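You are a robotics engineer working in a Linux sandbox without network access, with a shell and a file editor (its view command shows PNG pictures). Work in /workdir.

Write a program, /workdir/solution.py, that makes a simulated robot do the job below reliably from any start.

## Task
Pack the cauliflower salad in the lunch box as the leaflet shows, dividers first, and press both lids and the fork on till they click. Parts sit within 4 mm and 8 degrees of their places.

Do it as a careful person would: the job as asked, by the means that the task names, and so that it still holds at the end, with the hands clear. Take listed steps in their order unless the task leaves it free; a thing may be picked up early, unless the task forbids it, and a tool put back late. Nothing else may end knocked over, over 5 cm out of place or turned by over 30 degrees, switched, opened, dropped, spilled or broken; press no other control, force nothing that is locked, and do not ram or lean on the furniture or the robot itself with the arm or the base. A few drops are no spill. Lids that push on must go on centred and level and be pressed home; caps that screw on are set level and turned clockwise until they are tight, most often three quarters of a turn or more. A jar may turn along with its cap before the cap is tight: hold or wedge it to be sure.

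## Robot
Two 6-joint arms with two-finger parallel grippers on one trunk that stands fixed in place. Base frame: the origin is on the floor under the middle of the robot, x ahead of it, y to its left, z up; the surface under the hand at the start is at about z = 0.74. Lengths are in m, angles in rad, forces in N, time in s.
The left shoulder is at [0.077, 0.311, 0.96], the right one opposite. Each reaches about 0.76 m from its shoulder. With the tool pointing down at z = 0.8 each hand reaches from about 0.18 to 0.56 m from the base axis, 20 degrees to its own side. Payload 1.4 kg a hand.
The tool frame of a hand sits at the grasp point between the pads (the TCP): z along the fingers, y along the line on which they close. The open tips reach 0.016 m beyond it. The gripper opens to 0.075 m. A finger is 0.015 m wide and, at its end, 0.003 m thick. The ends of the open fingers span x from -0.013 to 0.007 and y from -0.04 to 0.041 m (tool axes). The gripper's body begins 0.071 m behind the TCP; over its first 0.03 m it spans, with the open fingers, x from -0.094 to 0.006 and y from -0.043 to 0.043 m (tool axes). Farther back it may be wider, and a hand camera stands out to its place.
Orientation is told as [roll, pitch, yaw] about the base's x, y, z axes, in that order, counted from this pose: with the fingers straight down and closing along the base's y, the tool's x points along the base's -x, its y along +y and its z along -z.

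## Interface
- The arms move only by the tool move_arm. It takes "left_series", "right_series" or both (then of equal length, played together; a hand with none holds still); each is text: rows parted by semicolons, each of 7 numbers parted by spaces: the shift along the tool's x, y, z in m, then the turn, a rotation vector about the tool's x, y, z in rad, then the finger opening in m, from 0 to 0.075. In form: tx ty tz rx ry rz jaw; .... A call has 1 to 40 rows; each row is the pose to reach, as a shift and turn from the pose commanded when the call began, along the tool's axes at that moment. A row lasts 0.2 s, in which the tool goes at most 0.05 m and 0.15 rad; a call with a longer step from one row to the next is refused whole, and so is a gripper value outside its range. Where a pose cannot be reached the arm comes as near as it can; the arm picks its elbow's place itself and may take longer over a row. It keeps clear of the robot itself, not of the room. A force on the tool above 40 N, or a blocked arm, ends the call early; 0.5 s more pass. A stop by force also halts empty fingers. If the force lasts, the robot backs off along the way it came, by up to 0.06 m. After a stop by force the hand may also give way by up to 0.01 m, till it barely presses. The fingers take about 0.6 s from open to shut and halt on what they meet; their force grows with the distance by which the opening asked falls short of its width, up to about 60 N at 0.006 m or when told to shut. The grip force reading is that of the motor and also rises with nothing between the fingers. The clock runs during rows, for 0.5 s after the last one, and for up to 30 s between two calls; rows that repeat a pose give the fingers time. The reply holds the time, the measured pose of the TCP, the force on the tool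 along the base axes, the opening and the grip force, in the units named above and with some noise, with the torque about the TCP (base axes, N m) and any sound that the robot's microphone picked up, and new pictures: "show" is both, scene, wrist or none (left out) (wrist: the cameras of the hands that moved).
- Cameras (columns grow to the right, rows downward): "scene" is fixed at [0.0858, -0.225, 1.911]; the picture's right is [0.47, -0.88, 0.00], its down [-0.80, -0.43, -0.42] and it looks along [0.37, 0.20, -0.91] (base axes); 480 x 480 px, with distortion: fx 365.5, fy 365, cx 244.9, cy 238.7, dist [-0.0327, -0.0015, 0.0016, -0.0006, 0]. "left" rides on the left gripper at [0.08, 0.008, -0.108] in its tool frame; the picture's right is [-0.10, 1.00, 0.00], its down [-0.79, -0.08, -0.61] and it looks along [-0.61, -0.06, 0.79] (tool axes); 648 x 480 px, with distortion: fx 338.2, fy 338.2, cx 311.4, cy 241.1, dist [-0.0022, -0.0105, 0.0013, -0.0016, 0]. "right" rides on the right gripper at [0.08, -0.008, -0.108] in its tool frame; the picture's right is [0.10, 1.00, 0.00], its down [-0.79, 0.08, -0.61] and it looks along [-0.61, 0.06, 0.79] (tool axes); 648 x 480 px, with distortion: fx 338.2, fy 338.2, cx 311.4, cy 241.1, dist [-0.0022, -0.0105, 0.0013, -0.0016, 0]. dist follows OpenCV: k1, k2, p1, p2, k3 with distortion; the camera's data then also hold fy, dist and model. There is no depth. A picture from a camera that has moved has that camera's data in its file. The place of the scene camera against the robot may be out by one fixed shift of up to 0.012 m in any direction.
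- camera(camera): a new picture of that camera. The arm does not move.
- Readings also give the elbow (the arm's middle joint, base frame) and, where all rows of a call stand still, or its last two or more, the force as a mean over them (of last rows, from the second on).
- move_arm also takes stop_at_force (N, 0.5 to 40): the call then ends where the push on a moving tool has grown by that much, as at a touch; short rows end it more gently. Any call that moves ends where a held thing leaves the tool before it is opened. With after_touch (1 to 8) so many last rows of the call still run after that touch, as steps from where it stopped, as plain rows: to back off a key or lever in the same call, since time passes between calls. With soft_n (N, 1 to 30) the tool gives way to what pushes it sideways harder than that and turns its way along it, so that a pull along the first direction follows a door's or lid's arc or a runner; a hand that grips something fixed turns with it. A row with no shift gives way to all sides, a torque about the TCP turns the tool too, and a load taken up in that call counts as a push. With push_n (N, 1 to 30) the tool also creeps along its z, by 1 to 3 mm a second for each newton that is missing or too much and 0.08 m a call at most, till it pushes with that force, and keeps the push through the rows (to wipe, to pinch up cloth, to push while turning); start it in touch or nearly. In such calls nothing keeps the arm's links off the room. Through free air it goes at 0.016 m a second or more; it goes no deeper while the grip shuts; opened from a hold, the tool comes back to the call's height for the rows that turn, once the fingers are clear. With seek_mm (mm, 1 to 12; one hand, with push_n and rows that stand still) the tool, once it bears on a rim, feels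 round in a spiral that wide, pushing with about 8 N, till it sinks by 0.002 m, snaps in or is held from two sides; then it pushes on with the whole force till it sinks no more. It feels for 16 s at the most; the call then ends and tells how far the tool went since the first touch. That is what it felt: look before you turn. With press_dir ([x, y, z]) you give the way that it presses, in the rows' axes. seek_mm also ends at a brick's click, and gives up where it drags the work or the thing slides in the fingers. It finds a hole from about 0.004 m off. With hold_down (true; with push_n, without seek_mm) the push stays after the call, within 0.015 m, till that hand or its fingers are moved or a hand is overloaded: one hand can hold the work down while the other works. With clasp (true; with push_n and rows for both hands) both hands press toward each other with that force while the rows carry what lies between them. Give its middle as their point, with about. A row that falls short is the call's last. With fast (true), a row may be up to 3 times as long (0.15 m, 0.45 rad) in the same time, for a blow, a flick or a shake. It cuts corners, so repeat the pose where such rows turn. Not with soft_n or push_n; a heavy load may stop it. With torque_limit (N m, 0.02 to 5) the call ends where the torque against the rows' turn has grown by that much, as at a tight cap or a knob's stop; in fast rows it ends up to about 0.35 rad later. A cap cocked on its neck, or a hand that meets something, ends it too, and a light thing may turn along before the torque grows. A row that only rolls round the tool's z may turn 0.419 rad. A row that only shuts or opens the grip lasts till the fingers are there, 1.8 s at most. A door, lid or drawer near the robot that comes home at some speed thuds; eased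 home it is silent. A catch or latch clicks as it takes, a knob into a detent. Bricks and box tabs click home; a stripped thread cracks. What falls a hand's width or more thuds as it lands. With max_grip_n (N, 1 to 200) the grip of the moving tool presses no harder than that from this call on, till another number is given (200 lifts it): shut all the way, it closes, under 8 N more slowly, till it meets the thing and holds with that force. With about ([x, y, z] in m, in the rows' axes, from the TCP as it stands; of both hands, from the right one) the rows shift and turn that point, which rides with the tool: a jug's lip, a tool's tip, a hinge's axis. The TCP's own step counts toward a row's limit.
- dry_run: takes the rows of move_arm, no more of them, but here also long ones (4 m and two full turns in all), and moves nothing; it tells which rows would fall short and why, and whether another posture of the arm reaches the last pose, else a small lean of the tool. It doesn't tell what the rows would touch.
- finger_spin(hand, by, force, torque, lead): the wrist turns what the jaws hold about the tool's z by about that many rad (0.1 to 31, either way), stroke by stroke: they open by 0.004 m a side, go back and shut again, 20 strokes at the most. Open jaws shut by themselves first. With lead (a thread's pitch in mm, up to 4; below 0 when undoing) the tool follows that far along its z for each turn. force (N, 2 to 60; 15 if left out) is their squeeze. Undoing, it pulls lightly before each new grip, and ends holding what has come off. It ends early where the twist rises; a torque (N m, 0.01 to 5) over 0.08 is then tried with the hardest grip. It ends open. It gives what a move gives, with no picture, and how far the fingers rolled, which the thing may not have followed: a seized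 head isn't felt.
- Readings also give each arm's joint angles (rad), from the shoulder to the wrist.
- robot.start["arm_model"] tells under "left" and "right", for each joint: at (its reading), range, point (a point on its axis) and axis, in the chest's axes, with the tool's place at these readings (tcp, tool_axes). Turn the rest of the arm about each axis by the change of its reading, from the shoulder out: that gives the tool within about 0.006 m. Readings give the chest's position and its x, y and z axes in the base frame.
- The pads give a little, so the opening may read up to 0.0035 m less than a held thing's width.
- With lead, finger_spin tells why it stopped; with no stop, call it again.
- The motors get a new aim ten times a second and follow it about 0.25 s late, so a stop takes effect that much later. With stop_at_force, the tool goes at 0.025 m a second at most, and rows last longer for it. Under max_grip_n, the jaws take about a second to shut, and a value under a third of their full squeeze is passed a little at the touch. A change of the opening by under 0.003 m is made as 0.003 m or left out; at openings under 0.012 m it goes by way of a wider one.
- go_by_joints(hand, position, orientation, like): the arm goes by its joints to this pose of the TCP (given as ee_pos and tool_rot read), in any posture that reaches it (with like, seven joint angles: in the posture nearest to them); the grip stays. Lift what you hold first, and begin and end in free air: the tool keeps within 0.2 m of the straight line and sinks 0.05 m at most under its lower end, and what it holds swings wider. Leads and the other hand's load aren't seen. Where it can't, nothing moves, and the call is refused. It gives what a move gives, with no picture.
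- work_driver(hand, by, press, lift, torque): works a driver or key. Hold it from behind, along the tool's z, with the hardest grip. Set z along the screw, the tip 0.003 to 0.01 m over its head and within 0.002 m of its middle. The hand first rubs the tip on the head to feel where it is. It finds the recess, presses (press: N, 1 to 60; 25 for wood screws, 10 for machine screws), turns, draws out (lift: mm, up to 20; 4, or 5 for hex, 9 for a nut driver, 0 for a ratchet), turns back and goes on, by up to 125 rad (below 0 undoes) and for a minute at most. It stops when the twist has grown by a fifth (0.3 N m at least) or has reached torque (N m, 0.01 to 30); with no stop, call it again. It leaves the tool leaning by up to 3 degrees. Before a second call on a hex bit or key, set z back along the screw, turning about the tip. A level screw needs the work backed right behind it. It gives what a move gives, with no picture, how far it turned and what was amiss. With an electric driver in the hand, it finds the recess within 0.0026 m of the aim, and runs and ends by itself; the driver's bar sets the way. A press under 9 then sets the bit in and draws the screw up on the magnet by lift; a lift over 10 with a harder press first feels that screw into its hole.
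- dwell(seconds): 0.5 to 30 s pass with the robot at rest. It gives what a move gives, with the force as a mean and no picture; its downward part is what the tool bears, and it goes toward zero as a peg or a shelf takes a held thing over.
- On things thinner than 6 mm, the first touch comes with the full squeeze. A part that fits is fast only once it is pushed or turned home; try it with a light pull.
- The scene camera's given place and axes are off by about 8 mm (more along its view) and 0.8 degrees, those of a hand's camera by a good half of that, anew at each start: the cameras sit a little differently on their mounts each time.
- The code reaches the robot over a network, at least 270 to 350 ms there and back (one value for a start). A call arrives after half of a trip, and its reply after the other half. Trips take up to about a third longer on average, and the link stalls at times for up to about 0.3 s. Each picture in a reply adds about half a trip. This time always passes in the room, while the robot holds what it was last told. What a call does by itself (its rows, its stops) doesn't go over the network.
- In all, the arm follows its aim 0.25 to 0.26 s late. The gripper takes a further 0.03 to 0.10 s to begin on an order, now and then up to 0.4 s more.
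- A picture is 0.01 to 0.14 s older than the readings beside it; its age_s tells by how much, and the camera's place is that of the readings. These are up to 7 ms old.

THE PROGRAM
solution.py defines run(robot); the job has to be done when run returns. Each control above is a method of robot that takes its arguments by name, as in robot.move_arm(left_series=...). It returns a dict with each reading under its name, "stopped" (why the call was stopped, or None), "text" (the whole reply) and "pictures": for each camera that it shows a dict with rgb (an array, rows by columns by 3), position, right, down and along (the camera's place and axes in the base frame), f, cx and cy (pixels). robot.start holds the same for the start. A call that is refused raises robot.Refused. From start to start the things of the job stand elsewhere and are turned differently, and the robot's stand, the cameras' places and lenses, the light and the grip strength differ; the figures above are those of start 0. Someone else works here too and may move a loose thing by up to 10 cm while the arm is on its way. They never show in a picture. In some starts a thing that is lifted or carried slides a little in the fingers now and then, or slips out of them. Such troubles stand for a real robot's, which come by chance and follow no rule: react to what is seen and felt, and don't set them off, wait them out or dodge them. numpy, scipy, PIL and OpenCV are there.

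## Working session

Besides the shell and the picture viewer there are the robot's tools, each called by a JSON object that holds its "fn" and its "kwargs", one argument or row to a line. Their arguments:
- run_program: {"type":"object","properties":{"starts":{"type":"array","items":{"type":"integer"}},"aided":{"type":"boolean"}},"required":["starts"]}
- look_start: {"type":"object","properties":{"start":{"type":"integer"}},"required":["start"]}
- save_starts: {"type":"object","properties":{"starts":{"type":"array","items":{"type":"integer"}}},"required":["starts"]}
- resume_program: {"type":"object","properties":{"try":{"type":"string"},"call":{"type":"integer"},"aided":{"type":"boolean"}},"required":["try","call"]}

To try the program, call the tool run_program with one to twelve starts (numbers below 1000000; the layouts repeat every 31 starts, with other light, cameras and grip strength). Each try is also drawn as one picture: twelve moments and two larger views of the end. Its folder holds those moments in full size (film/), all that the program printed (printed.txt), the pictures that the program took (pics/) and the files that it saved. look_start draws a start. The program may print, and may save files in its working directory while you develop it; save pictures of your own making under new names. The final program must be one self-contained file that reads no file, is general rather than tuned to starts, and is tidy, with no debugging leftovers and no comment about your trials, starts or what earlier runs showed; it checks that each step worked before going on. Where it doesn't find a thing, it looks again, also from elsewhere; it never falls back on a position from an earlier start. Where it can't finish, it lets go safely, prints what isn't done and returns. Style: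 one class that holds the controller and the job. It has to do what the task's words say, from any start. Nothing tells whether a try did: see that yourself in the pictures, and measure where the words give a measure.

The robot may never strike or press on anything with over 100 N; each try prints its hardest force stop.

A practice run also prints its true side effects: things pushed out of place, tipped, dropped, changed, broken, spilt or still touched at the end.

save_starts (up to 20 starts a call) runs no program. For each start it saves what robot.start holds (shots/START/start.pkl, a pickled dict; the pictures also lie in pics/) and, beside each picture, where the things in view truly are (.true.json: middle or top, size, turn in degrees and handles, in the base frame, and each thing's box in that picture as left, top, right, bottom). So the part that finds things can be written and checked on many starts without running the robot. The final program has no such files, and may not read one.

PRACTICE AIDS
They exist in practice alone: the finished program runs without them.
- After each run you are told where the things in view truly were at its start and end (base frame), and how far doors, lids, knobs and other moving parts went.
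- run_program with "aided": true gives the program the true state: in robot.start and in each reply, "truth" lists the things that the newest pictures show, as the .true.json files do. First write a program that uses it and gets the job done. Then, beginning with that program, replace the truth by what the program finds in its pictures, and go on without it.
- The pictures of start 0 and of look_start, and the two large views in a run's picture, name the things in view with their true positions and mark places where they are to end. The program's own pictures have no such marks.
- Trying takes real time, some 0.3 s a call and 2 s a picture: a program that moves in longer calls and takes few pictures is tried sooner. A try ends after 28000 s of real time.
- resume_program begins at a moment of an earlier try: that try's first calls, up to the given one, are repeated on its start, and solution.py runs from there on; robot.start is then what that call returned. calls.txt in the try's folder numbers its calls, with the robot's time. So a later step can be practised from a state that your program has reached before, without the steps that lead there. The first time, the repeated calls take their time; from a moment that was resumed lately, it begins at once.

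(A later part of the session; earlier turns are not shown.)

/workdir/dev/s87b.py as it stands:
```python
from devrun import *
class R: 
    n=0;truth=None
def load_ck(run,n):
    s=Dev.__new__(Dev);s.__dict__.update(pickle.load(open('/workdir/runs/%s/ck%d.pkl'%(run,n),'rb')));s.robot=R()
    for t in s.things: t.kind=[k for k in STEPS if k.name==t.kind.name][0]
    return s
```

```bash
cd /workdir/dev && cat src/c_things.py; sed -n 330,400p src/f_plan.py
```

```text
# ---------------------------------------------------------------------------------- the things

def ring(radius, z, x=0.0, y=0.0):
    around = np.linspace(0, 2 * np.pi, 40, endpoint=False)
    return np.c_[x + radius * np.cos(around), y + radius * np.sin(around), z + 0 * around]


def rounded(size, corner, z, inset=0.0):
    """A level rectangle with rounded corners."""
    arcs = ring(corner - inset, z)
    arcs[:, :2] += np.sign(arcs[:, :2] + 1e-9) * (np.array(size[:2]) / 2 - corner)
    return arcs


def lathe(*profile):
    """Corners of a round body from pairs of radius and height in mm."""
    return np.vstack([ring(radius / 1000, z / 1000) for radius, z in profile])


def prism(*layers):
    """Corners of a body that is mirrored in y, from lists of x, half width and z in mm."""
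    return np.vstack([grid(xs, [-half, half], zs) for xs, half, zs in layers]) / 1000


def cylinder(diameter, height, foot=0.0):
    return solid(shift(z=foot), (diameter, diameter, height), diameter / 2)


def face(name, height, x, y=None):
    """The patch of colour by which a thing is first found: a disc, or a strip if it has two sizes."""
    return Record(colour=name, height=height, size=(x, y or x), corner=0.0 if y else x / 2)


BOX_SIZE = (0.162, 0.236, 0.05)
BOX_WALL = 0.003
BOX_FLOOR = 0.004
BOX_SHELL = part(np.vstack([rounded(BOX_SIZE, 0.0074, z, inset) for z, inset in
                            ((0.001, 0.0025), (0.003, 0.001), (0.048, 0), (0.0493, 0.0005), (0.05, 0.0018))]),
                 "teal", 0.005, above=0.006)
BOX_WALLS = [solid(shift(x=s * (BOX_SIZE[0] - BOX_WALL) / 2), (BOX_WALL, *BOX_SIZE[1:])) for s in (1, -1)] + \
            [solid(shift(y=s * (BOX_SIZE[1] - BOX_WALL) / 2), (BOX_SIZE[0], BOX_WALL, BOX_SIZE[2])) for s in (1, -1)]
FAR_RING, NEAR_RING = (0.0386, -0.0811), (-0.0391, -0.0811)
BOX_RINGS = [part(np.vstack([ring(0.0244, z, *middle) for z in (0.005, 0.0117)]),
                  "not teal", 0.005, above=0.011, behind=BOX_WALLS)
             for middle in (FAR_RING, NEAR_RING)]
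BOX_SOCKETS = [solid(shift(*middle), (0.0488, 0.0488, 0.0117), 0.0244) for middle in (FAR_RING, NEAR_RING)]
SLOTS = (0.0115, -0.046)
BOX_RIBS = [solid(shift(x, y), (0.006, 0.009, 0.044)) for x in (0.075, -0.075) for y in SLOTS]
PLATE = prism(([-77.5, 77.5], 1.5, [2, 42]), ([-75.5, 75.5], 0.9, [0, 44]))
PLATE_BODY = solid(np.eye(4), (0.155, 0.003, 0.044))
FILLED_SLOTS = [part(PLATE + (0, y, BOX_FLOOR), "white", 0.005, above=0.007, weight=0.35, behind=BOX_WALLS + BOX_RIBS)
                for y in SLOTS]

# The workstation, from the middle of its cutting board.
BOARD = solid(np.eye(4), (0.232, 0.232, 0.008))
BOARD_TOP = part(prism(([-116, 116], 116, [7.5])), "white", 0.005)
BOARD_FACE = face("white", 0.008, 0.21, 0.21)
TABLE_LOW, TABLE_HIGH = np.array([-0.256, -0.9]), np.array([0.142, 0.224])
LEAFLET = solid(frame(about(1, 0.17), (0.054, -0.338, 0)) @ shift(x=0.05), (0.1, 0.428, 0.305))
WALL = solid(shift(0.199, 0, -0.1), (0.1, 3.0, 1.5))
ROBOT_BODY = [solid(shift(0.045, 0, 0.77), (0.26, 0.86, 0.092)), solid(shift(0.01, 0, 0.86), (0.2, 0.76, 1.0))]

PAD = np.array([-0.0015, 0.0, 0.008])       # where the fingers bear on a thing, in the tool frame
LEANS = np.arange(-0.39, 0.92, 0.13)
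ROUND = np.arange(24) * np.pi / 12


def rolled(height, *angles):
    """Poses of a thing of this height that is rolled about its middle."""
    return shift(z=height / 2) @ frame(about(0, np.array(angles, float))) @ shift(z=-height / 2)


def toppled(tilt, height, middle):
    """Poses of a round thing that has fallen over; a point on its axis, at middle, then lies at this height."""
    return frame(about(2, ROUND[::3]) @ about(1, tilt), height * UP) @ shift(z=-middle)


def holds(height, headings=(0.0,), leans=LEANS, rolls=(0.0,), offsets=(0.0,), sides=rolled(0, 0)):
    """Ways to grip a thing from these sides, as poses of the tool in the thing's frame, and their cost.
    Fingers that lean far aim a little short and low."""
    along, heading, lean, roll = grid(offsets, headings, leans, rolls).T
    rot = attitude(heading, lean, roll)
    aim = np.c_[along - 0.004 * ramp(lean, 0.65, 0.9), 0 * along, height - 0.009 * ramp(lean, 1.15, 1.55)]
    return Record(poses=(sides[:, None] @ frame(rot, aim - rot @ PAD)).reshape(-1, 4, 4),
                  cost=np.tile(np.abs(roll) + 20 * np.abs(along - offsets[0]), len(sides)))


def slack(radius, rolls=(0.0,), pitches=(0.0,), drops=(0.0,)):
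    """Poses from which a flat-bottomed thing comes down on its place when it is let go, and their cost."""
    roll, pitch, drop = grid(rolls, pitches, drops).T
    edge = frame(pos=radius * unit(np.c_[pitch, -roll, 0 * roll]))
    tilt = frame(about(1, pitch) @ about(0, roll))
    return Record(poses=frame(pos=np.outer(drop, UP)) @ edge @ tilt @ inverse(edge),
                  cost=4 * np.hypot(roll, pitch) + 10 * (np.hypot(roll, pitch) > 1) + 90 * drop)


NO_SLACK = slack(0)
# Poses of the shut fingers for a push, from the top of a thing.
PUSHES = holds(-0.003, np.radians(range(0, 360, 5)), np.arange(-0.39, 0.92, 0.04)).poses


def kind(name, parts, bodies, places, **more):
    """What the program knows of one kind of thing.

    parts, held_parts: its outline, standing and in the fingers
    bodies, screens: the solids that keep the hand off, and that hide what is behind it
    places: x, y, z and yaw in the box's frame
    free: whether it stands at its place with nothing to guide or hold it
    spills: whether it has to be kept level
    face, inside: its first sign in the pictures, and points with the colour that they show
    turns: the yaws at which it looks the same
    falls: the poses in which it may lie when it has fallen over
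    width, squeeze, holds, fallen_holds: how it is gripped
    shoves: how far the fingers may move it as they take it in the box
    slacks, table_slack: how it may be let go at each place, and on the table
    rest: how far above its place it is let go
    descent: the heights above that through which it sinks, from the one at which it is lined up
    nudges: the shifts with which it is offered, one for each try
    press: the opening and the point at which it is pressed home
    """
    outer = np.vstack([piece.corners for piece in parts])
    edges = outer[::3]
    if len(outer) <= 60:
        edges = np.vstack([np.linspace(a, b, 6) for a in outer[::2] for b in outer[1::3]])
    usual = dict(held_parts=parts, screens=bodies, free=False, spills=False, turns=ROUND, falls=(), fallen_holds=None,
                 shoves=(0.0,), slacks=[NO_SLACK] * len(places), table_slack=NO_SLACK, rest=0.0, descent=(0.012, 0),
                 nudges=np.zeros((2, 2)), press=None)
    return Record(name=name, parts=parts, bodies=bodies, places=[level(*place) for place in places], edges=edges,
                  height=outer[:, 2].max(), **{**usual, **more})


FORK_HANDLE, FORK_HEAD = solid(shift(x=-0.0205), (0.1, 0.014, 0.012)), solid(shift(x=0.051), (0.04, 0.022, 0.003))
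LID_CLIP = solid(shift(z=0.012), (0.025, 0.06, 0.017))
LID_FRAME = [solid(shift(x=s * 0.082), (0.014, 0.252, 0.012)) for s in (1, -1)] + \
            [solid(shift(y=s * 0.119), (0.178, 0.014, 0.012)) for s in (1, -1)]
RACK = solid(shift(z=-0.005), (0.09, 0.05, 0.018))

DIVIDER = kind(
    "divider",
    [part(PLATE, "white", 0.004, above=0.016, weight=0.4)],
    [PLATE_BODY], [(0, y, BOX_FLOOR) for y in SLOTS],
    held_parts=[part(PLATE, "white", 0.004, weight=0.4)] +
               [part(prism(([x], 0.8, [z])), "white", 0.0008, behind=[PLATE_BODY])
                for x, z in grid((-77.5, 77.5), (2, 42))],
    face=face("white", 0.042, 0.14, 0.004), inside=[spot(prism((range(-70, 71, 10), 0, [25, 35])), "white")],
    width=0.003, squeeze=60, holds=holds(0.032, offsets=(-0.014, -0.028, -0.042)), turns=(0, np.pi),
    descent=(0.05, 0.043, 0.036, 0.029, 0.015, 0),
    nudges=np.array([(0, 0), (0, 0), (0, -1.5), (0, 1.5), (-2, 0), (2, 0),
                     (0, -3), (0, 3), (-3.5, 0), (3.5, 0)]) / 1000)
FLORET = kind(
    "floret",
    [part(lathe((16.8, 17), (18.8, 19.3), (19.5, 23), (18.4, 26.2), (11, 32), (7, 33.3)),
          "cream", weight=0.15, rough=0.001)],
    [cylinder(0.04, 0.028)], [(x, y, BOX_FLOOR) for x in (0.051, -0.051, 0) for y in (0.08925, 0.03925)],
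    face=face("cream", 0.024, 0.028),
    inside=[spot(lathe((6, 24), (12, 22)), "cream"),
            spot(lathe((7, 2), (8, 6)), "stalk", -0.4, 0.6, behind=[cylinder(0.038, 0.011, foot=0.015)])],
    width=0.04, squeeze=5, holds=holds(0.022, rolls=(0, -0.1, 0.1, -0.2, 0.2, -0.45, 0.45)),
    fallen_holds=holds(0.022, (np.pi / 2,), (0.0,), (0, -0.2, 0.2, -0.45, 0.45),
                       sides=rolled(0.044, *np.linspace(-2, 2, 31))),
    slacks=[slack(0.01, drops=(0, 0.005))] * 6, shoves=(0, 0.002, 0.004, 0.006, 0.009),
    table_slack=slack(0.01, rolls=(0, 1.1, -1.1)),
    free=True, rest=0.0015, falls=toppled(1.13, 0.0195, 0.02))
CUCUMBER = kind(
    "cucumber chunk",
    [part(lathe((20.3, 24)), "pale green", weight=0.25),
     part(lathe((20.3, 0.5), (20.3, 24)), "cucumber", 0.004, weight=0.15)],
    [cylinder(0.041, 0.024)], [(x, -0.0172, BOX_FLOOR) for x in (0.051, -0.051, 0)],
    face=face("cucumber", 0.024, 0.028),
    inside=[spot(lathe((14, 24)), "pale green", 0.05, 0.3, behind=[cylinder(0.042, 0.026)]),
            spot(lathe((20, 8), (20, 16)), "dark green", 0.05, 0.3, behind=[cylinder(0.042, 0.024)])],
    width=0.041, squeeze=6, holds=holds(0.022, leans=np.arange(-0.39, 1.6, 0.065)),
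    slacks=[slack(0.02, rolls, drops=(0, 0.006, 0.012, 0.018)) for rolls in [(0, -0.1, 0.1, -0.19, 0.19)] * 2 + [(0,)]],
    table_slack=slack(0.02, pitches=(0, 0.2, 0.4, 0.6, 0.8)),
    free=True, rest=0.0015, falls=toppled(np.pi / 2, 0.0205, 0.0144))
CORN_CUP = kind(
    "corn cup",
    [part(lathe((19.4, 0.5), (26.8, 37.5), (26.3, 38.5)), "yellow", weight=0.25)],
    [cylinder(0.053, 0.038)], [(*NEAR_RING, BOX_FLOOR)],
    face=face("yellow", 0.034, 0.04), inside=[spot(lathe((8, 34), (18, 34)), "yellow")],
    width=0.053, squeeze=6, holds=holds(0.037), spills=True)
POT = kind(
    "dressing pot",
    [part(lathe((20, 0.5), (22.4, 20), (22.4, 36.5)), "pot", above=0.012, weight=0.25)],
    [cylinder(0.045, 0.037)], [(*FAR_RING, BOX_FLOOR)],
    face=face("pale green", 0.035, 0.028),
    inside=[spot(lathe((12, 35)), "pale green", 0.05, 0.3), spot(lathe((22, 25)), "pot")],
    width=0.045, squeeze=6, holds=holds(0.033), spills=True)
POT_LID = kind(
    "dressing pot lid",
    [part(lathe((25.8, 0.3), (25.8, 11), (24.8, 12)), "green", weight=0.3)],
    [cylinder(0.052, 0.012)], [(*FAR_RING, 0.032)],
    face=face("green", 0.012, 0.04), inside=[spot(lathe((8, 12), (20, 12)), "green")],
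    width=0.052, squeeze=8, holds=holds(0.0135, leans=np.arange(-0.39, 1.35, 0.13), sides=rolled(0.012, 0, np.pi)),
    table_slack=slack(0.026, pitches=(0, 0.2, -0.2, 0.4, -0.4, 1.15, -1.15), drops=(0, 0.025, 0.035, 0.045)),
    descent=(0.013, 0), press=(0.0, (0, 0, 0.012)),
    nudges=np.array([(0, 0), (2.5, 0), (-2.5, 0), (0, 2.5), (0, -2.5), (0, 0)]) / 1000)
BOX_LID = kind(
    "lunch box lid",
    [part(prism(([-85, 85], 122, [0.3, 11.5])), "teal", 0.005, weight=0.5),
     part(prism(([-12.5, 12.5], 30, [13, 26.5]), ([-11, 11], 30, [29])), "teal", weight=0.3)],
    [solid(np.eye(4), (0.17, 0.244, 0.012)), LID_CLIP], [(0, 0, 0.041)], screens=LID_FRAME + [LID_CLIP],
    face=face("teal", 0.022, 0.018, 0.05), inside=[spot(grid([-0.008, 0, 0.008], [-0.02, 0, 0.02], [0.025]), "teal")],
    width=0.06, squeeze=30, holds=holds(0.026), turns=(0, np.pi), rest=0.001, press=(OPEN, (0, 0, 0.012)))
FORK = kind(
    "fork",
    [part(prism(([-70.5, 29.5], 7, [0, 11.7])), "orange", weight=0.3, behind=[FORK_HEAD]),
     part(prism(([29.5], 7, [0, 2.5]), ([41], 11.5, [0, 2.5]), ([70.5], 10.5, [0, 2])),
          "orange", weight=0.3, behind=[FORK_HANDLE])],
    [FORK_HANDLE, FORK_HEAD], [(0, -0.0057, 0.065, -np.pi / 2)],
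    face=face("orange", 0.006, 0.13, 0.01), inside=[spot(prism((range(-65, 30, 6), 2, [8])), "orange")],
    falls=np.vstack([level(0, 0, 0, turn) @ rolled(0.0117, 0.45, -0.45, np.pi / 2, -np.pi / 2, np.pi)
                     for turn in (0, np.pi)]),
    width=0.014, squeeze=20, turns=(0,),
    holds=holds(0.0135, headings=(0, np.pi), offsets=(-0.055,), sides=rolled(0.0117, *ROUND[::6])),
    slacks=[slack(0.007, rolls=(0, -0.07, 0.07, -0.14, 0.14, -0.21, 0.21))],
    table_slack=slack(0.007, rolls=(0, 0.5, -0.5, 0.68, -0.68, 2.2, -2.2), drops=(0, 0.004, 0.008, 0.012)),
    rest=0.001, descent=(0.01, 0), nudges=np.zeros((4, 2)), press=(0.0, (-0.006, 0, 0.012)))

SHUT_BOX = [Record(**{**vars(piece), "corners": apply(BOX_LID.places[0], piece.corners)}) for piece in BOX_LID.parts]
STEPS = (DIVIDER, FLORET, CUCUMBER, CORN_CUP, POT, POT_LID, BOX_LID, FORK)


def middle_of(thing):
    return apply(thing.pose, UP[None] * thing.kind.height / 2)[0]


def has_fallen(thing):
    return tilt_of(thing.pose) > 0.5


def top_of(thing):
    """The point over the middle of a thing's outline, at its greatest height."""
    points = apply(thing.pose, thing.kind.edges)
    return np.r_[points[:, :2].mean(0), points[:, 2].max()]

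        helps = room.max() > 0.015 and (rolls or self.plan(thing, index))
        thing.pose = pose
        if not helps:
            gap = (self.seat(thing.kind, index) - pose)[:3, 3] * (1, 1, 0)
            way = gap + 0.006 * unit(gap)       # the soft arm loses that much of a stroke
        touches = top_of(thing) + np.outer((-0.007,) if rolls else (0, 0.01, -0.01), unit(way))
        paths = frame(pos=np.array([touches, touches + (1 + 0.25 * rolls) * way]))[:, :, None] @ PUSHES
        cost = 2 * (1 - np.abs(PUSHES[:, :3, 1] @ unit(way))) + 100 * length(touches - touches[0])[:, None]
        return paths.reshape(2, -1, 4, 4), np.inf if rolls and not helps else cost.ravel()

    def slide(self, thing, index, strokes):
        """Slides a thing over the box's floor on the best of these strokes. Tells whether there was one."""
        paths, extra = strokes(thing, index)
        blocks = thickened(self.obstacles(thing), middle_of(thing))
        costs = [2 * self.appraise(arm, paths, 0, blocks).max(0) + extra for arm in self.arms]
        side, best = np.unravel_index(np.argmin(costs), np.shape(costs))
        arm = self.arms[side]
        if not np.isfinite(costs[side][best]) or not self.travel(arm, raised(paths[0, best], HOVER)):
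            return False
        self.set_jaw(arm, 0)
        view = self.look(arm)
        if self.follow_box(view) and self.confirm(thing, [view]):
            start, *stops = strokes(thing, index)[0][:, best]
            if self.line_up(arm, start, 0.02, 0.04) and self.lower(arm, start, (0.01, 0), 0.04) < 0.018:
                for stop in stops:
                    self.creep(arm, stop, 0.04, free=False)
                thing.pose = frame(pos=(self.tool(arm) - start)[:3, 3] * (1, 1, 0)) @ thing.pose
            self.rise(arm)
        thing.sure, thing.tries = False, thing.tries + 1
        return True

    def press(self, thing):
        """Presses on a thing with the fingertips, harder and harder, till it clicks."""
        jaw, point = thing.kind.press
        heading, lean = grid((0, np.pi) if jaw else ROUND, np.arange(-0.2, 0.92, 0.05)).T
        tips = np.c_[np.where(lean > 0, 0.007, -0.005), 0 * lean, 0.016 + 0 * lean]
        holds = frame(attitude(heading, lean), point) @ frame(pos=-tips)
        costs = []
        for arm in self.arms:
            tools = thing.pose @ holds
            room = np.minimum(self.reach(arm, tools), self.reach(arm, raised(tools, HOVER)))
            free = self.clearance(arm, tools, hand_points(jaw), self.obstacles(thing), 0.01)
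            cost = ramp(room, 0.4, 0) + np.abs(lean - 0.1) - 50 * free
            costs.append(np.where((room > 0.05) & (free > 0), cost, np.inf))
        side, best = np.unravel_index(np.argmin(costs), np.shape(costs))
        arm = self.arms[side]
        if not np.isfinite(costs[side][best]) or not self.travel(arm, raised(thing.pose @ holds[best], HOVER)):
            return
        self.set_jaw(arm, jaw)
        view = self.look(arm)
        self.follow_box(view)
        if not self.confirm(thing, [view], 0.03) or self.misplacement(thing, thing.place) > 1.2:
            return
        goal = raised(level(*thing.pose[:3, 3], yaw_of(thing.pose)) @ holds[best], -0.002)
        self.line_up(arm, goal, 0.012, 0.03)
        self.lower(arm, goal, (0,), 0.03)
        tip = apply(forward(arm.side, arm.q), tips[best][None])[0]
        rest, per_newton = arm.aim, -jacobian(arm.side, arm.q, tip)[2] / JOINT_STIFFNESS
        for force in range(4, 40, 3):
            stopped = self.play(arm, [rest + force * per_newton] * 3, jaw)
            self.last_force = force
            if stopped or self.clicked or arm.force[2] > 33:
                break
        if not stopped:
            self.play(arm, [rest + force * per_newton / 2, rest, rest], jaw)
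        self.rise(arm)
```

```bash
cd /workdir/dev && cat src/d_ctrl.py
```

```text
class Packer:
    """Drives the two arms and does the job."""

    def __init__(self, robot):
        self.robot = robot
        self.arms = [self.new_arm(side, robot.start) for side in ("left", "right")]
        self.left, self.right = self.arms
        self.box = None
        self.board = None
        self.room = ROBOT_BODY
        self.things = []
        self.refuted = []
        self.shunned = []
        self.sightings = []
        self.clicked = False

    # ------------------------------------------------------------------------------ moving

    @staticmethod
    def new_arm(side, reply):
        q, picture = read_joints(side, reply), reply["pictures"][side]
        axes = Rotation.from_matrix(np.c_[picture["right"], picture["down"], picture["along"]]).as_matrix()
        return Record(side=side, q=q, aim=q.copy(), lag=FRICTION_LAG.copy(), jaw=OPEN, width=OPEN, force=np.zeros(3),
                      mount=inverse(forward(side, q)) @ frame(axes, picture["position"]),
                      errors=USUAL_ERRORS.copy(), tips=None, greys=[],
                      parked=False, held=None, grip=None, slipped=False)

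    def other(self, arm):
        return self.left if arm is self.right else self.right

    @staticmethod
    def tool(arm):
        return true_tool(arm.side, arm.errors, arm.q)

    @staticmethod
    def joints(arm, tools):
        """The joint readings at which the tool truly has these poses."""
        q = backward(arm.side, inverse(stand_error(arm.side, arm.errors)) @ tools)
        return q - joint_errors(arm.errors, q - arm.errors[:6])

    def reach(self, arm, tools):
        """How far each pose keeps the joints from their limits; negative where it is out of reach."""
        q = self.joints(arm, tools)
        room = np.minimum(q + FRICTION_LAG[0] - JOINT_LOW, JOINT_HIGH - q - FRICTION_LAG[1])
        return np.nan_to_num(room.min(-1), nan=-1.0) - 0.02

    def play(self, arm, aims, jaws, **options):
        """Sends commanded joint angles as rows and takes in the reply. Tells why it stopped, if it did."""
        rows, last = [], arm.aim
        for aim, jaw in zip(aims, np.broadcast_to(jaws, len(aims))):
            step = offset(forward(arm.side, aim), forward(arm.side, last))
            count = int(max(length(step[:3]) / 0.045, length(step[3:]) / 0.135)) + 1
            rows += [(last + (aim - last) * k / count, jaw) for k in range(1, count + 1)]
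            last = aim
        for first in range(0, len(rows), 40):
            batch = rows[first:first + 40]
            steps = inverse(forward(arm.side, arm.aim)) @ forward(arm.side, np.array([aim for aim, _ in batch]))
            numbers = np.c_[offset(steps, np.eye(4)), [jaw for _, jaw in batch]]
            series = "; ".join(" ".join(f"{n:.6f}" for n in row) for row in numbers)
            reply = self.robot.move_arm(**{arm.side + "_series": series}, **options)
            arm.aim, arm.jaw = batch[-1]
            self.take_in(arm, reply)
            if reply["stopped"]:        # a stop also makes the idle arm's measured pose its commanded one
                self.other(arm).aim = read_joints(self.other(arm).side, reply)
            if reply["stopped"] or "out of reach" in reply["text"]:
                self.hold_still(arm)
                return reply["stopped"] or "out of reach"
        return None

    def hold_still(self, arm):
        """After a call that fell short, makes the arm's present pose, or one a little higher, the commanded one."""
        for back in (0, 0.02, 0.06):
            arm.aim = np.clip(arm.motor - (0, back, 0, 0, 0, 0), JOINT_LOW + 0.01 + back, JOINT_HIGH - 0.01 - back)
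            pose = forward(arm.side, arm.aim)
            heading, lean, roll = angles_of(pose).tolist()
            try:
                self.robot.go_by_joints(hand=arm.side, position=pose[:3, 3].tolist(),
                                        orientation=[roll, -lean, heading])
                break
            except self.robot.Refused:
                arm.aim = arm.motor
        self.take_in(arm, self.robot.dwell(seconds=0.5))

    def take_in(self, arm, reply):
        arm.motor = read_joints(arm.side, reply)
        arm.q = np.clip(arm.q, arm.motor - BACKLASH, arm.motor + BACKLASH)
        arm.width = reply[arm.side + "_gripper_width"]
        arm.force = np.array(reply.get(arm.side + "_mean force", reply[arm.side + "_ft_force"]))
        sounds = [row for row in reply["text"].split("\n") if row.startswith("heard")]
        self.clicked |= any("click" in sound or "snap" in sound for sound in sounds)
        if arm.held:
            pose = arm.held.pose = self.tool(arm) @ inverse(arm.grip)
            if arm.width < 0.4 * arm.held.kind.width:
                landing = min(pose[2, 3], TABLE + BOX_SIZE[2] * self.in_box(pose[:3, 3]))
                arm.held.pose = level(*pose[:2, 3], landing, yaw_of(pose))
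                arm.held.sure, arm.held, arm.slipped = False, None, True

    def follow(self, arm, goals, **options):
        """Moves through joint angles, leading each joint by the lag that its friction causes."""
        aims, anchor, way, run = [], arm.q, np.zeros(6), np.zeros(6)
        lead = np.clip(arm.aim - arm.q, *(0.8 * arm.lag))
        for goal in goals:
            step = np.where(np.abs(goal - anchor) > 0.0006, goal - anchor, 0)
            run = np.where(step * way < 0, 0, run) + step
            way = np.where(step == 0, way, np.sign(step))
            wanted = np.where(way == 0, lead, np.where(way > 0, arm.lag[1], arm.lag[0]))
            if not aims and np.abs(wanted - lead).max() > 0.01:
                aims.append(anchor + 0.1 * lead + 0.9 * wanted)
            lead, anchor = wanted, anchor + step
            aims.append(anchor + lead)
        stopped = self.play(arm, aims + aims[-1:] * 2, arm.jaw, **options)
        if not stopped:
            arm.q = np.where(np.abs(run) > 0.015, arm.motor - way * BACKLASH, arm.q)
        return stopped

    def drive(self, arm, path, **options):
        return self.follow(arm, self.joints(arm, path), **options)

    def fine_step(self, arm, goal, lever):
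        """The best change of the joints toward a pose. A joint sticks and slips in a very small
        step, so each one either stays or makes a fair step, and the others make up for it."""
        full = np.nan_to_num(self.joints(arm, goal) - arm.q) * (self.reach(arm, goal) > -0.1)
        rows = jacobian(arm.side, arm.q + full / 2) * np.array([1, 1, 0.6, lever, lever, lever])[:, None]
        best, best_cost = np.zeros(6), length(rows @ full)
        for moving in grid(*[(0, 1)] * 6)[1:].astype(bool):
            step = np.zeros(6)
            step[moving] = np.linalg.lstsq(rows[:, moving], rows @ full, rcond=None)[0]
            scatter = np.where(np.abs(step) < 0.015, 0.003, 0.0015) * moving
            cost = np.hypot(length(rows @ (full - step)), np.linalg.norm(rows * scatter))
            if cost < best_cost and np.abs(step[moving]).min() > 0.004:
                best, best_cost = step, cost
        return best

    def creep(self, arm, goal, lever=0.07, free=True, **options):
        """A short, exact move at a steady pace; lever weighs turns against shifts. In free air it
        also learns the joints' lags. Tells whether anything was left to do; after a slip nothing is."""
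        step = self.fine_step(arm, goal, lever)
        if arm.slipped or not step.any():
            return False
        count = int(np.abs(step).max() / 0.014) + 1
        stopped = self.follow(arm, arm.q + step * np.arange(1, count + 1)[:, None] / count, **options)
        if free and not stopped and not self.held_up(arm, goal):
            for joint in np.nonzero(step)[0]:
                way, gain = int(step[joint] > 0), 0.6 if abs(step[joint]) > 0.015 else 0.25
                arm.lag[way, joint] += gain * np.clip(arm.aim[joint] - arm.q[joint] - arm.lag[way, joint], -0.01, 0.01)
            arm.lag = FRICTION_LAG * np.clip(arm.lag / FRICTION_LAG, 0.4, 2.0)
        return True

    def held_up(self, arm, goal):
        """Whether the tool has stayed higher above a pose than the joints' friction can explain."""
        return self.tool(arm)[2, 3] > goal[2, 3] + 0.009

    def settle(self, arm, goal, lever=0.07, free=True):
        """Creeps till the tool is as near to the pose as it gets. Tells whether it moved at all."""
        steps = 0
        while steps < 4 and self.creep(arm, goal, lever, free):
            steps += 1
        return steps > 0

    def set_jaw(self, arm, jaw, **options):
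        self.play(arm, [arm.aim] * 3, np.clip(jaw, 0, OPEN), **options)

    # ------------------------------------------------------------------------------ keeping clear

    def solids(self, skip, shape):
        return [block for thing in self.things if thing is not skip
                for block in carried(thing.pose, getattr(thing.kind, shape))]

    def obstacles(self, skip=None):
        box = [] if self.box is None else carried(self.box, BOX_WALLS + BOX_RIBS)
        return self.room + box + self.solids(skip, "bodies")

    def screens(self, skip=None):
        return self.room + carried(self.box, BOX_WALLS + BOX_RIBS + BOX_SOCKETS) + self.solids(skip, "screens")

    @staticmethod
    def clearance(arm, tools, points, blocks, most=0.05):
        """For each tool pose the least distance of the wrist and of these points of the hand from
        the table and the solids. What is far from the fingers is less surely placed."""
        motor = wrist_motor(arm.side, tools)
        world = np.concatenate([apply(tools, points), motor], -2)
        doubt = np.r_[0.004 * ramp(-points[:, 2], 0.03, 0.06), np.full(motor.shape[-2], 0.007)]
        least = np.minimum(world[..., 2] - TABLE, nearest(world, blocks, most + 0.007))
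        return np.minimum((least - doubt).min(-1), most)

    @staticmethod
    def bulk(arm):
        """Points on the hand and its load, in the tool frame."""
        points = hand_points(max(arm.width, 0.02))
        return np.vstack([points, apply(inverse(arm.grip), arm.held.kind.edges)]) if arm.held else points

    def stretch(self, arm, start, end):
        """Tool poses from start to end: on a line, or by the joints where that is out of reach
        and nothing can spill."""
        step, turn = (0.02, 0.07) if arm.held else (0.03, 0.09)
        path, (a, b) = line(start, end, step, turn), self.joints(arm, np.array([start, end]))
        may_tilt = not (arm.held and arm.held.kind.spills)
        if self.reach(arm, path).min() < -0.015 and np.isfinite(b - a).all() and may_tilt:
            share = eased(max(len(path) / 1.25, np.abs(b - a).max() / turn))
            return true_tool(arm.side, arm.errors, a + share * (b - a))
        return path

    def route(self, arm, goal, margin):
        """Tool poses to the goal that keep the hand and its load clear, by way of two corners if need be."""
        start, points, blocks = self.tool(arm), self.bulk(arm), self.obstacles(arm.held)
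        ends = np.array([start, goal])
        spare = self.clearance(arm, ends, points, blocks) - 0.002
        detours = [[]]
        for back, rise in sorted(grid([0, 0.04, 0.08, 0.13, 0.2], [0, 0.03, 0.07]), key=length)[1:]:
            top, front = max(start[2, 3], goal[2, 3]) + rise, max(start[0, 3], goal[0, 3]) - back
            corners = [frame(end[:3, :3], (min(end[0, 3], front), end[1, 3], top)) for end in (start, goal)]
            detours += [corners, corners[:1], corners[1:]]
        best, best_room = None, -np.inf
        for corners in detours:
            stops = [start] + corners + [goal]
            path = np.vstack([self.stretch(arm, a, b) for a, b in zip(stops, stops[1:])])
            jump = np.abs(np.diff(self.joints(arm, path), axis=0)).max(initial=0)
            if self.reach(arm, path).min() < -0.015 or jump > 0.35:
                continue
            room = self.clearance(arm, path, points, blocks, margin + 0.005)
            need = np.minimum(margin, (spare + 0.15 * length(path[:, None, :3, 3] - ends[:, :3, 3])).min(1))
            if (room >= need).all():
                return path
            if (room >= np.minimum(need, need / 2)).all() and (room - need).min() > best_room:
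                best, best_room = path, (room - need).min()
        return best

    def travel(self, arm, goal, margin=0.015):
        """Goes to a pose through free air, by way of the arm's own side if need be, and with the other
        arm out of the way. Tells whether it got there."""
        self.park(self.other(arm))
        path = self.route(arm, goal, margin)
        if path is None and not arm.parked:
            self.park(arm)
            path = self.route(arm, goal, margin)
        arm.parked = arm.slipped = False
        return path is not None and not self.drive(arm, path)

    def park(self, arm):
        """Takes the arm back to its side; a load stays level."""
        sign = 1 if arm is self.left else -1
        for _ in range(3):
            if not arm.parked:
                lean, roll = angles_of(self.tool(arm))[1:] if arm.held else (0.25, 0.0)
                path = self.route(arm, frame(attitude(sign * 0.5, lean, roll), (0.31, sign * 0.46, 0.98)), 0.03)
                if path is None:
                    self.rise(arm, 0.03)
                else:
                    arm.parked = not self.drive(arm, path)

    @staticmethod
    def above(arm, tool, height, plumb=False):
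        """Poses at these heights over a pose of the tool. Unless the way is to be plumb, empty fingers
        first slide in their own plane, past what is between them."""
        across = tool[:3, 1]
        slant = np.zeros(3) if arm.held or plumb else across * (1, 1, 0) * across[2] / (across[2] ** 2 - 1)
        return frame(pos=np.multiply.outer(height, UP) + np.multiply.outer(np.minimum(height, 0.025), slant)) @ tool

    def rise(self, arm, height=HOVER, plumb=False):
        start = self.tool(arm)
        path = self.above(arm, start, line(start, raised(start, height), step=0.008)[:, 2, 3] - start[2, 3], plumb)
        path = path[np.logical_and.accumulate(self.reach(arm, path) > -0.02)]
        return len(path) > 0 and not self.drive(arm, path)

    # ------------------------------------------------------------------------------ looking

    def look(self, arm):
        """A picture from the arm's camera, with its colours balanced on the gripper's grey."""
        picture = self.robot.camera(camera=arm.side)["pictures"][arm.side]
        view = Record(arm=arm, q=arm.q, pose=self.camera_pose(arm, arm.errors, arm.q), colours={},
                      image=picture["rgb"].astype(np.float32), centre=np.array([picture["cx"], picture["cy"]]),
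                      focal=np.array([picture["f"], picture.get("fy", picture["f"])]),
                      dist=np.array(picture.get("dist", np.zeros(5))))
        gripper = gripper_mask(view, true_mount(arm.mount, arm.errors), arm.width)
        view.gripper = np.float32(cv2.dilate(gripper, disc(10 if arm.tips is None else 2)))
        if len(arm.greys) < 20:
            arm.greys.append(grey_of(view.image[cv2.erode(gripper, disc(20)) > 0]))
        gain = GRIPPER_GREY / np.mean(arm.greys, 0)
        view.ceiling = 255 * gain.min()
        view.image = np.float32(np.minimum(view.image * gain, view.ceiling))
        return view

    @staticmethod
    def camera_pose(arm, errors, q):
        return true_tool(arm.side, errors, q) @ true_mount(arm.mount, errors)

    def viewpoints(self, arm, target, ranges, margin, rolls=(0.0,), depression=0.33):
        """Free tool poses from which the target shows in the part of the picture that the gripper leaves free."""
        bearing = np.arctan2(*(target - SHOULDER[arm.side])[1::-1])
        headings, leans = bearing + np.arange(-1.2, 1.21, 0.2), np.arange(-0.15, 0.8, 0.15)
        heading, lean, roll, far = grid(headings, leans, rolls, ranges).T
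        mount = true_mount(arm.mount, arm.errors)
        aim = mount[:3, 3] + far[:, None] * (mount[:3, :3] @ unit(np.array([0, -depression, 1])))
        rot = attitude(heading, lean, roll)
        tools = frame(rot, target - np.einsum("nij,nj->ni", rot, aim))
        tools = tools[self.reach(arm, tools) > 0.03]
        return tools[self.clearance(arm, tools, hand_points(OPEN), self.obstacles(), margin + 0.01) > margin]

    def look_at(self, arm, target, far, lean, turn, margin=0.02):
        """Takes a picture of a place from about that far, with about that lean and turn of the hand."""
        tools = self.viewpoints(arm, target, far * np.array([1, 1.15, 1.35]), margin)
        heading = turn + 0.7 * np.arctan2(*(target - SHOULDER[arm.side])[1::-1])
        cost = [length((angles_of(tool)[:2] - (heading, lean)) * (0.5, 1))
                + 4 * abs(length((tool @ arm.mount)[:3, 3] - target) - far) for tool in tools]
        for index in np.argsort(cost)[:6]:
            if self.travel(arm, tools[index], margin):
                return self.look(arm)
        return None

    # ------------------------------------------------------------------------------ calibration

    def find_box(self, view):
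        """The box by this view alone. At first sight its rings have to show which way round it stands."""
        best = None
        for guess in box_guesses(view):
            for turn in (0, np.pi) if self.box is None else (np.pi * (self.box[0, 0] < 0),):
                found = self.fit_box(view, guess @ level(0, 0, 0, turn))
                rings = fit([view], found.pose, BOX_RINGS, [1e-4] * 6, (3,))
                if found.seen > 0.4 and found.share > (best.share if best else 0.75):
                    best = found if self.box is not None or rings.share > 0.7 and rings.visible > 12 else best
            if best and best.share > 0.87:
                break
        return best

    @staticmethod
    def fit_box(view, guess):
        spread = [0.02] * 3 + [0.07] * 3
        rough = fit([view], guess, [BOX_SHELL], spread, (60, 40, 25, 12, 6)).pose
        return fit([view], rough, [BOX_SHELL] + BOX_RINGS, spread, (5, 3, 3))

    def add_sighting(self, view, found):
        """Keeps where a camera saw the box, weighted by the fit and by the play of the joints. One
        that disagrees with the others shows that the box was moved, or else is thrown away."""
        play = jacobian(view.arm.side, view.q, found.pose[:3, 3]) * 0.0014
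        weight = np.linalg.cholesky(np.linalg.inv(2 * np.linalg.inv(found.information) + play @ play.T)).T
        stay = self.sightings[-1].stay if self.sightings else 0
        sighting = Record(view=view, box=inverse(view.pose) @ found.pose, weight=weight, stay=stay, guess=found.pose)
        before = [arm.errors for arm in self.arms], self.box
        self.sightings.append(sighting)
        for _ in self.sightings[-2:]:
            if self.solve_errors() < 6:
                return True
            (self.left.errors, self.right.errors), self.box = before
            sighting.stay += 1
        self.sightings.pop()
        return False

    def solve_errors(self):
        """Finds the arms' errors that agree with all sightings of the box, which may have been moved
        between stays, and with the fingertips' places in the pictures. Tells the last misfit."""
        size = len(USUAL_ERRORS)
        firsts = {sighting.stay: sighting.guess for sighting in self.sightings}

        def misfits(x):
            out, stays = [], x[2 * size:].reshape(-1, 3)
            boxes = frame(about(2, stays[:, 2]), np.c_[stays[:, :2], np.full(len(stays), TABLE)])
            for arm, errors in zip(self.arms, x[:2 * size].reshape(2, -1)):
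                own = [s for s in self.sightings if s.view.arm is arm]
                out.append((errors - USUAL_ERRORS) / ERROR_SPREAD)
                if own:
                    cameras = self.camera_pose(arm, errors, np.array([s.view.q for s in own]))
                    gaps = offset(cameras @ np.array([s.box for s in own]), boxes[[s.stay for s in own]])
                    for sighting, gap in zip(own, gaps):
                        sighting.misfit = sighting.weight @ gap
                        out.append(sighting.misfit)
                if arm.tips is not None:
                    tips = (FINGERTIP + (0, OPEN / 2, 0)) * np.array([[1, -1, 1], [1, 1, 1]])
                    pixels = lens(own[0].view, apply(inverse(true_mount(arm.mount, errors)), tips))
                    out.append((pixels - arm.tips).ravel() / 0.4)
            return np.concatenate(out)

        start = np.r_[self.left.errors, self.right.errors, np.ravel([(*p[:2, 3], yaw_of(p)) for p in firsts.values()])]
        result = least_squares(misfits, start, loss="soft_l1", f_scale=3, x_scale=0.01, ftol=1e-4, max_nfev=25)
        self.left.errors, self.right.errors = result.x[:2 * size].reshape(2, -1)
        self.box = level(*result.x[-3:-1], TABLE, result.x[-1])
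        for sighting in self.sightings:
            sighting.view.pose = self.camera_pose(sighting.view.arm, sighting.view.arm.errors, sighting.view.q)
        return np.abs(self.sightings[-1].misfit).max()

    def calibrate(self, arm, count=12):
        """Looks at the box from postures that differ as much as they can."""
        visited, views = [], []
        for _ in range(count + 6):
            margin = 0.06 if len(views) < 2 else 0.03
            tools = self.viewpoints(arm, self.box[:3, 3] + 0.025 * UP, (0.23, 0.27, 0.32), margin,
                                    (-0.45, -0.2, 0, 0.2, 0.45))
            q = self.joints(arm, tools)
            spread = length(q[:, None] - np.array(visited)).min(1) if views else -length(q - np.median(q, 0))
            if visited and not views:
                spread[length(q[:, None] - np.array(visited)).min(1) < 0.3] = -np.inf
            visited.append(q[spread.argmax()])
            if not self.travel(arm, tools[spread.argmax()], margin):
                continue
            view = self.look(arm)
            found = self.fit_box(view, self.box)
            if found.share < 0.75 or found.seen < 0.4:
                found = self.find_box(view)
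            if found and self.add_sighting(view, found):
                views.append(view)
            if len(views) == count:
                break
        arm.tips = fingertip_pixels(views)
        self.solve_errors()

    def locate_box(self):
        """First sight of the box, and a cautious guess at the leaflet behind it."""
        for y, lean in grid((-0.06, 0.06, -0.2), (0.3, 0.5, 0.12)):
            self.travel(self.right, frame(attitude(0.2, lean), (0.37, y, 1.0)))
            view = self.look(self.right)
            found = self.find_box(view)
            if found and self.add_sighting(view, found):
                (x, y), self.sightings = self.box[:2, 3], []
                self.room = ROBOT_BODY + [solid(frame(about(1, 0.15), (x + 0.15, y, TABLE)), (0.1, 2.0, 0.6)),
                                          solid(shift(x, y, TABLE), (1.0, 2.0, 0.05))]
                return
        raise RuntimeError("the lunch box was not found")
```

```bash
cd /workdir/dev && tail -30 sol_turn.py; cat mk.sh; cat brief.sh; cat s133.py; grep -n -i "fork" ../runs/046_start109/printed.txt | tail -60 | cut -c1-220
```

```text
import sys; sys.path.insert(0,'/workdir/dev')
from devrun import *
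class T(Dev):
    def drive(s,arm,path,**o):
        if len(path)==31 and arm.held:
            for part in (path[:6],path[6:15],path[15:]):
                s.look(arm);r=super().drive(arm,part);s.say('  part',r,mm(offset(s.tool(arm),part[-1])[:3]),arm.force,mm(arm.width))
            s.look(arm);return r
        return super().drive(arm,path,**o)
def run(robot):
    s=T(Rec(robot));s.prepare();s.save()
    for k in range(3):
        t=s.of_kind(FORK)[0]
        if tilt_of(t.pose)<1: t.pose=t.pose@rolled(.0117,np.pi)[0]
        s.say('TURN',s.turn_over(t));s.study(t);s.save()
    for a in s.arms: s.park(a)
#!/bin/bash
cd /workdir/dev; cat src/*.py > job.py
#!/bin/bash
# compact view of a dev log
grep -v "grip sc\|confirm floret 3\|confirm cucumber 3" /workdir/runs/$1/printed.txt | grep -v "confirm.* e\[" | grep -v "down \[" | sed 's/cucumber chunk/cuc/; s/seen[0-9.]* d \[[^]]*\] //; s/ F \[.*//; s/ \+/ /g' | cut -c1-110
from s87b import *
class Stop(Exception): pass
def probe(s,t):
    def pick(thing,leg):
        import sys
        f=sys._getframe(1).f_locals
        raise Stop('%s %.1f take %s stand %s at %s'%(leg.arm.side[0],f['costs'].min(),np.round(dg(angles_of(thing.pose@leg.hold))).tolist(),np.round(dg(angles_of(f['path'][0]))).tolist(),f['spots'][f['spot']][:2,3].round(2)))
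    s.pick=pick
    try: s.turn_over(t);return '-'
    except Stop as e: return str(e)
for run in ('046_start109','046_start129','046_start126','046_start131'):
    ns=sorted(int(f.split('ck')[-1][:-4]) for f in glob.glob('/workdir/runs/%s/ck*.pkl'%run))
    s=load_ck(run,ns[-1]);s.shunned=[];t=s.of_kind(FORK)[0];print(run,s.box[:2,3])
    for dx,dy,yaw in ((-.135,0,-90),(-.135,0,90),(-.14,.15,-60),(-.13,.2,0),(-.1,.2,180),(-.135,-.1,-100),(0,.2,-90),(-.1,-.22,-130)):
        t.pose=level(s.box[0,3]+dx,s.box[1,3]+dy,TABLE,np.radians(yaw))@rolled(.0117,np.pi)[0]
        t0=time.time();print('  ',dx,dy,yaw,probe(s,t),'%.1fs'%(time.time()-t0))
290:1195 PICK fork [ 0.449 -0.075] left cost4.8 [0.43 0.06]
291:1198   confirm fork 1 sc0.79 seen0.95 d [-1.4, -1.1, -0.1] 
295:1226   confirm fork 1 sc0.66 seen0.95 d [5.0, 3.4, -0.5] e[0.3, -4.6, -0.7] t0/0
296:1226 PICK fork [0.433 0.063] left cost2.1 direct
297:1229   confirm fork 1 sc0.00 seen0.73 d [0.4, 4.2, 0.7] e[0.3, -4.6, -0.7] t0/0
299:1229 STUDY fork [0.433 0.063]
301:1236 PICK fork [0.434 0.068] left cost3.0 direct
302:1238   confirm fork 1 sc0.00 seen0.70 d [-0.3, -0.1, 1.0] e[1.0, 0.4, -0.5] t0/0
304:1238 STUDY fork [0.434 0.068]
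306:1245 PICK fork [0.434 0.068] left cost3.8 [0.43 0.12]
307:1247   confirm fork 1 sc0.82 seen0.95 d [-1.4, 0.6, 0.0] e[-0.6, 0.8, -0.6] t0/0
311:1263 STUDY fork [0.443 0.081]
312:1269   admit [('fork', 0.67), ('fork', 0.34), ('fork', 0.34), ('fork', 0.25)] [('fork', '')]
314:1269 STUDY fork [0.411 0.092]
316:1275 PICK fork [0.412 0.092] left cost24.9 [0.43 0.12]
317:1277   confirm fork 1 sc0.51 seen0.56 d [0.1, -0.3, 0.7] e[1.4, -1.1, 1.6] t172/180
321:1299 STUDY fork [0.428 0.12 ]
322:1306   admit [('fork', 0.75), ('fork', 0.41), ('fork', 0.28), ('fork', 0.63), ('fork', 0.28), ('fork', 0.44)] [('fork', 'e[-0.3, -0.8, 1.7] t176/180')]
324:1306 STUDY fork [0.451 0.121]
326:1312 PICK fork [0.452 0.121] left cost24.8 [0.43 0.12]
327:1314   confirm fork 1 sc0.84 seen1.00 d [0.6, -2.4, 0.2] e[0.8, -3.1, 1.0] t175/180
331:1336 STUDY fork [0.428 0.12 ]
332:1342   admit [('fork', 0.73), ('fork', 0.37), ('fork', 0.29), ('fork', 0.25), ('fork', 0.31), ('fork', 0.33)] [('fork', 'e[0.8, -0.7, 1.3] t176/180')]
334:1342 STUDY fork [0.451 0.118]
336:1348 PICK fork [0.451 0.118] left cost24.9 [0.43 0.12]
337:1350   confirm fork 1 sc0.87 seen1.00 d [0.0, -1.6, -0.2] e[0.6, -2.2, 0.6] t174/180
340:1359 STUDY fork [0.451 0.117]
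342:1365 PICK fork [0.451 0.118] left cost24.8 [0.43 0.12]
343:1367   confirm fork 1 sc0.79 seen0.55 d [1.0, -0.1, 0.6] e[1.2, -1.0, 1.7] t172/180
347:1387 STUDY fork [0.428 0.12 ]
348:1394   admit [('fork', 0.74), ('fork', 0.4), ('fork', 0.3), ('fork', 0.33), ('fork', 0.32), ('fork', 0.19)] [('fork', 'e[0.0, -0.1, 1.8] t176/180')]
350:1394 STUDY fork [0.449 0.122]
352:1400 PICK fork [0.449 0.122] left cost24.9 [0.43 0.12]
353:1402   confirm fork 1 sc0.92 seen0.55 d [0.4, -0.3, 0.6] e[1.1, -0.2, 1.3] t173/180
357:Stopped: a fork is not in its place
358:Not done: fork
```

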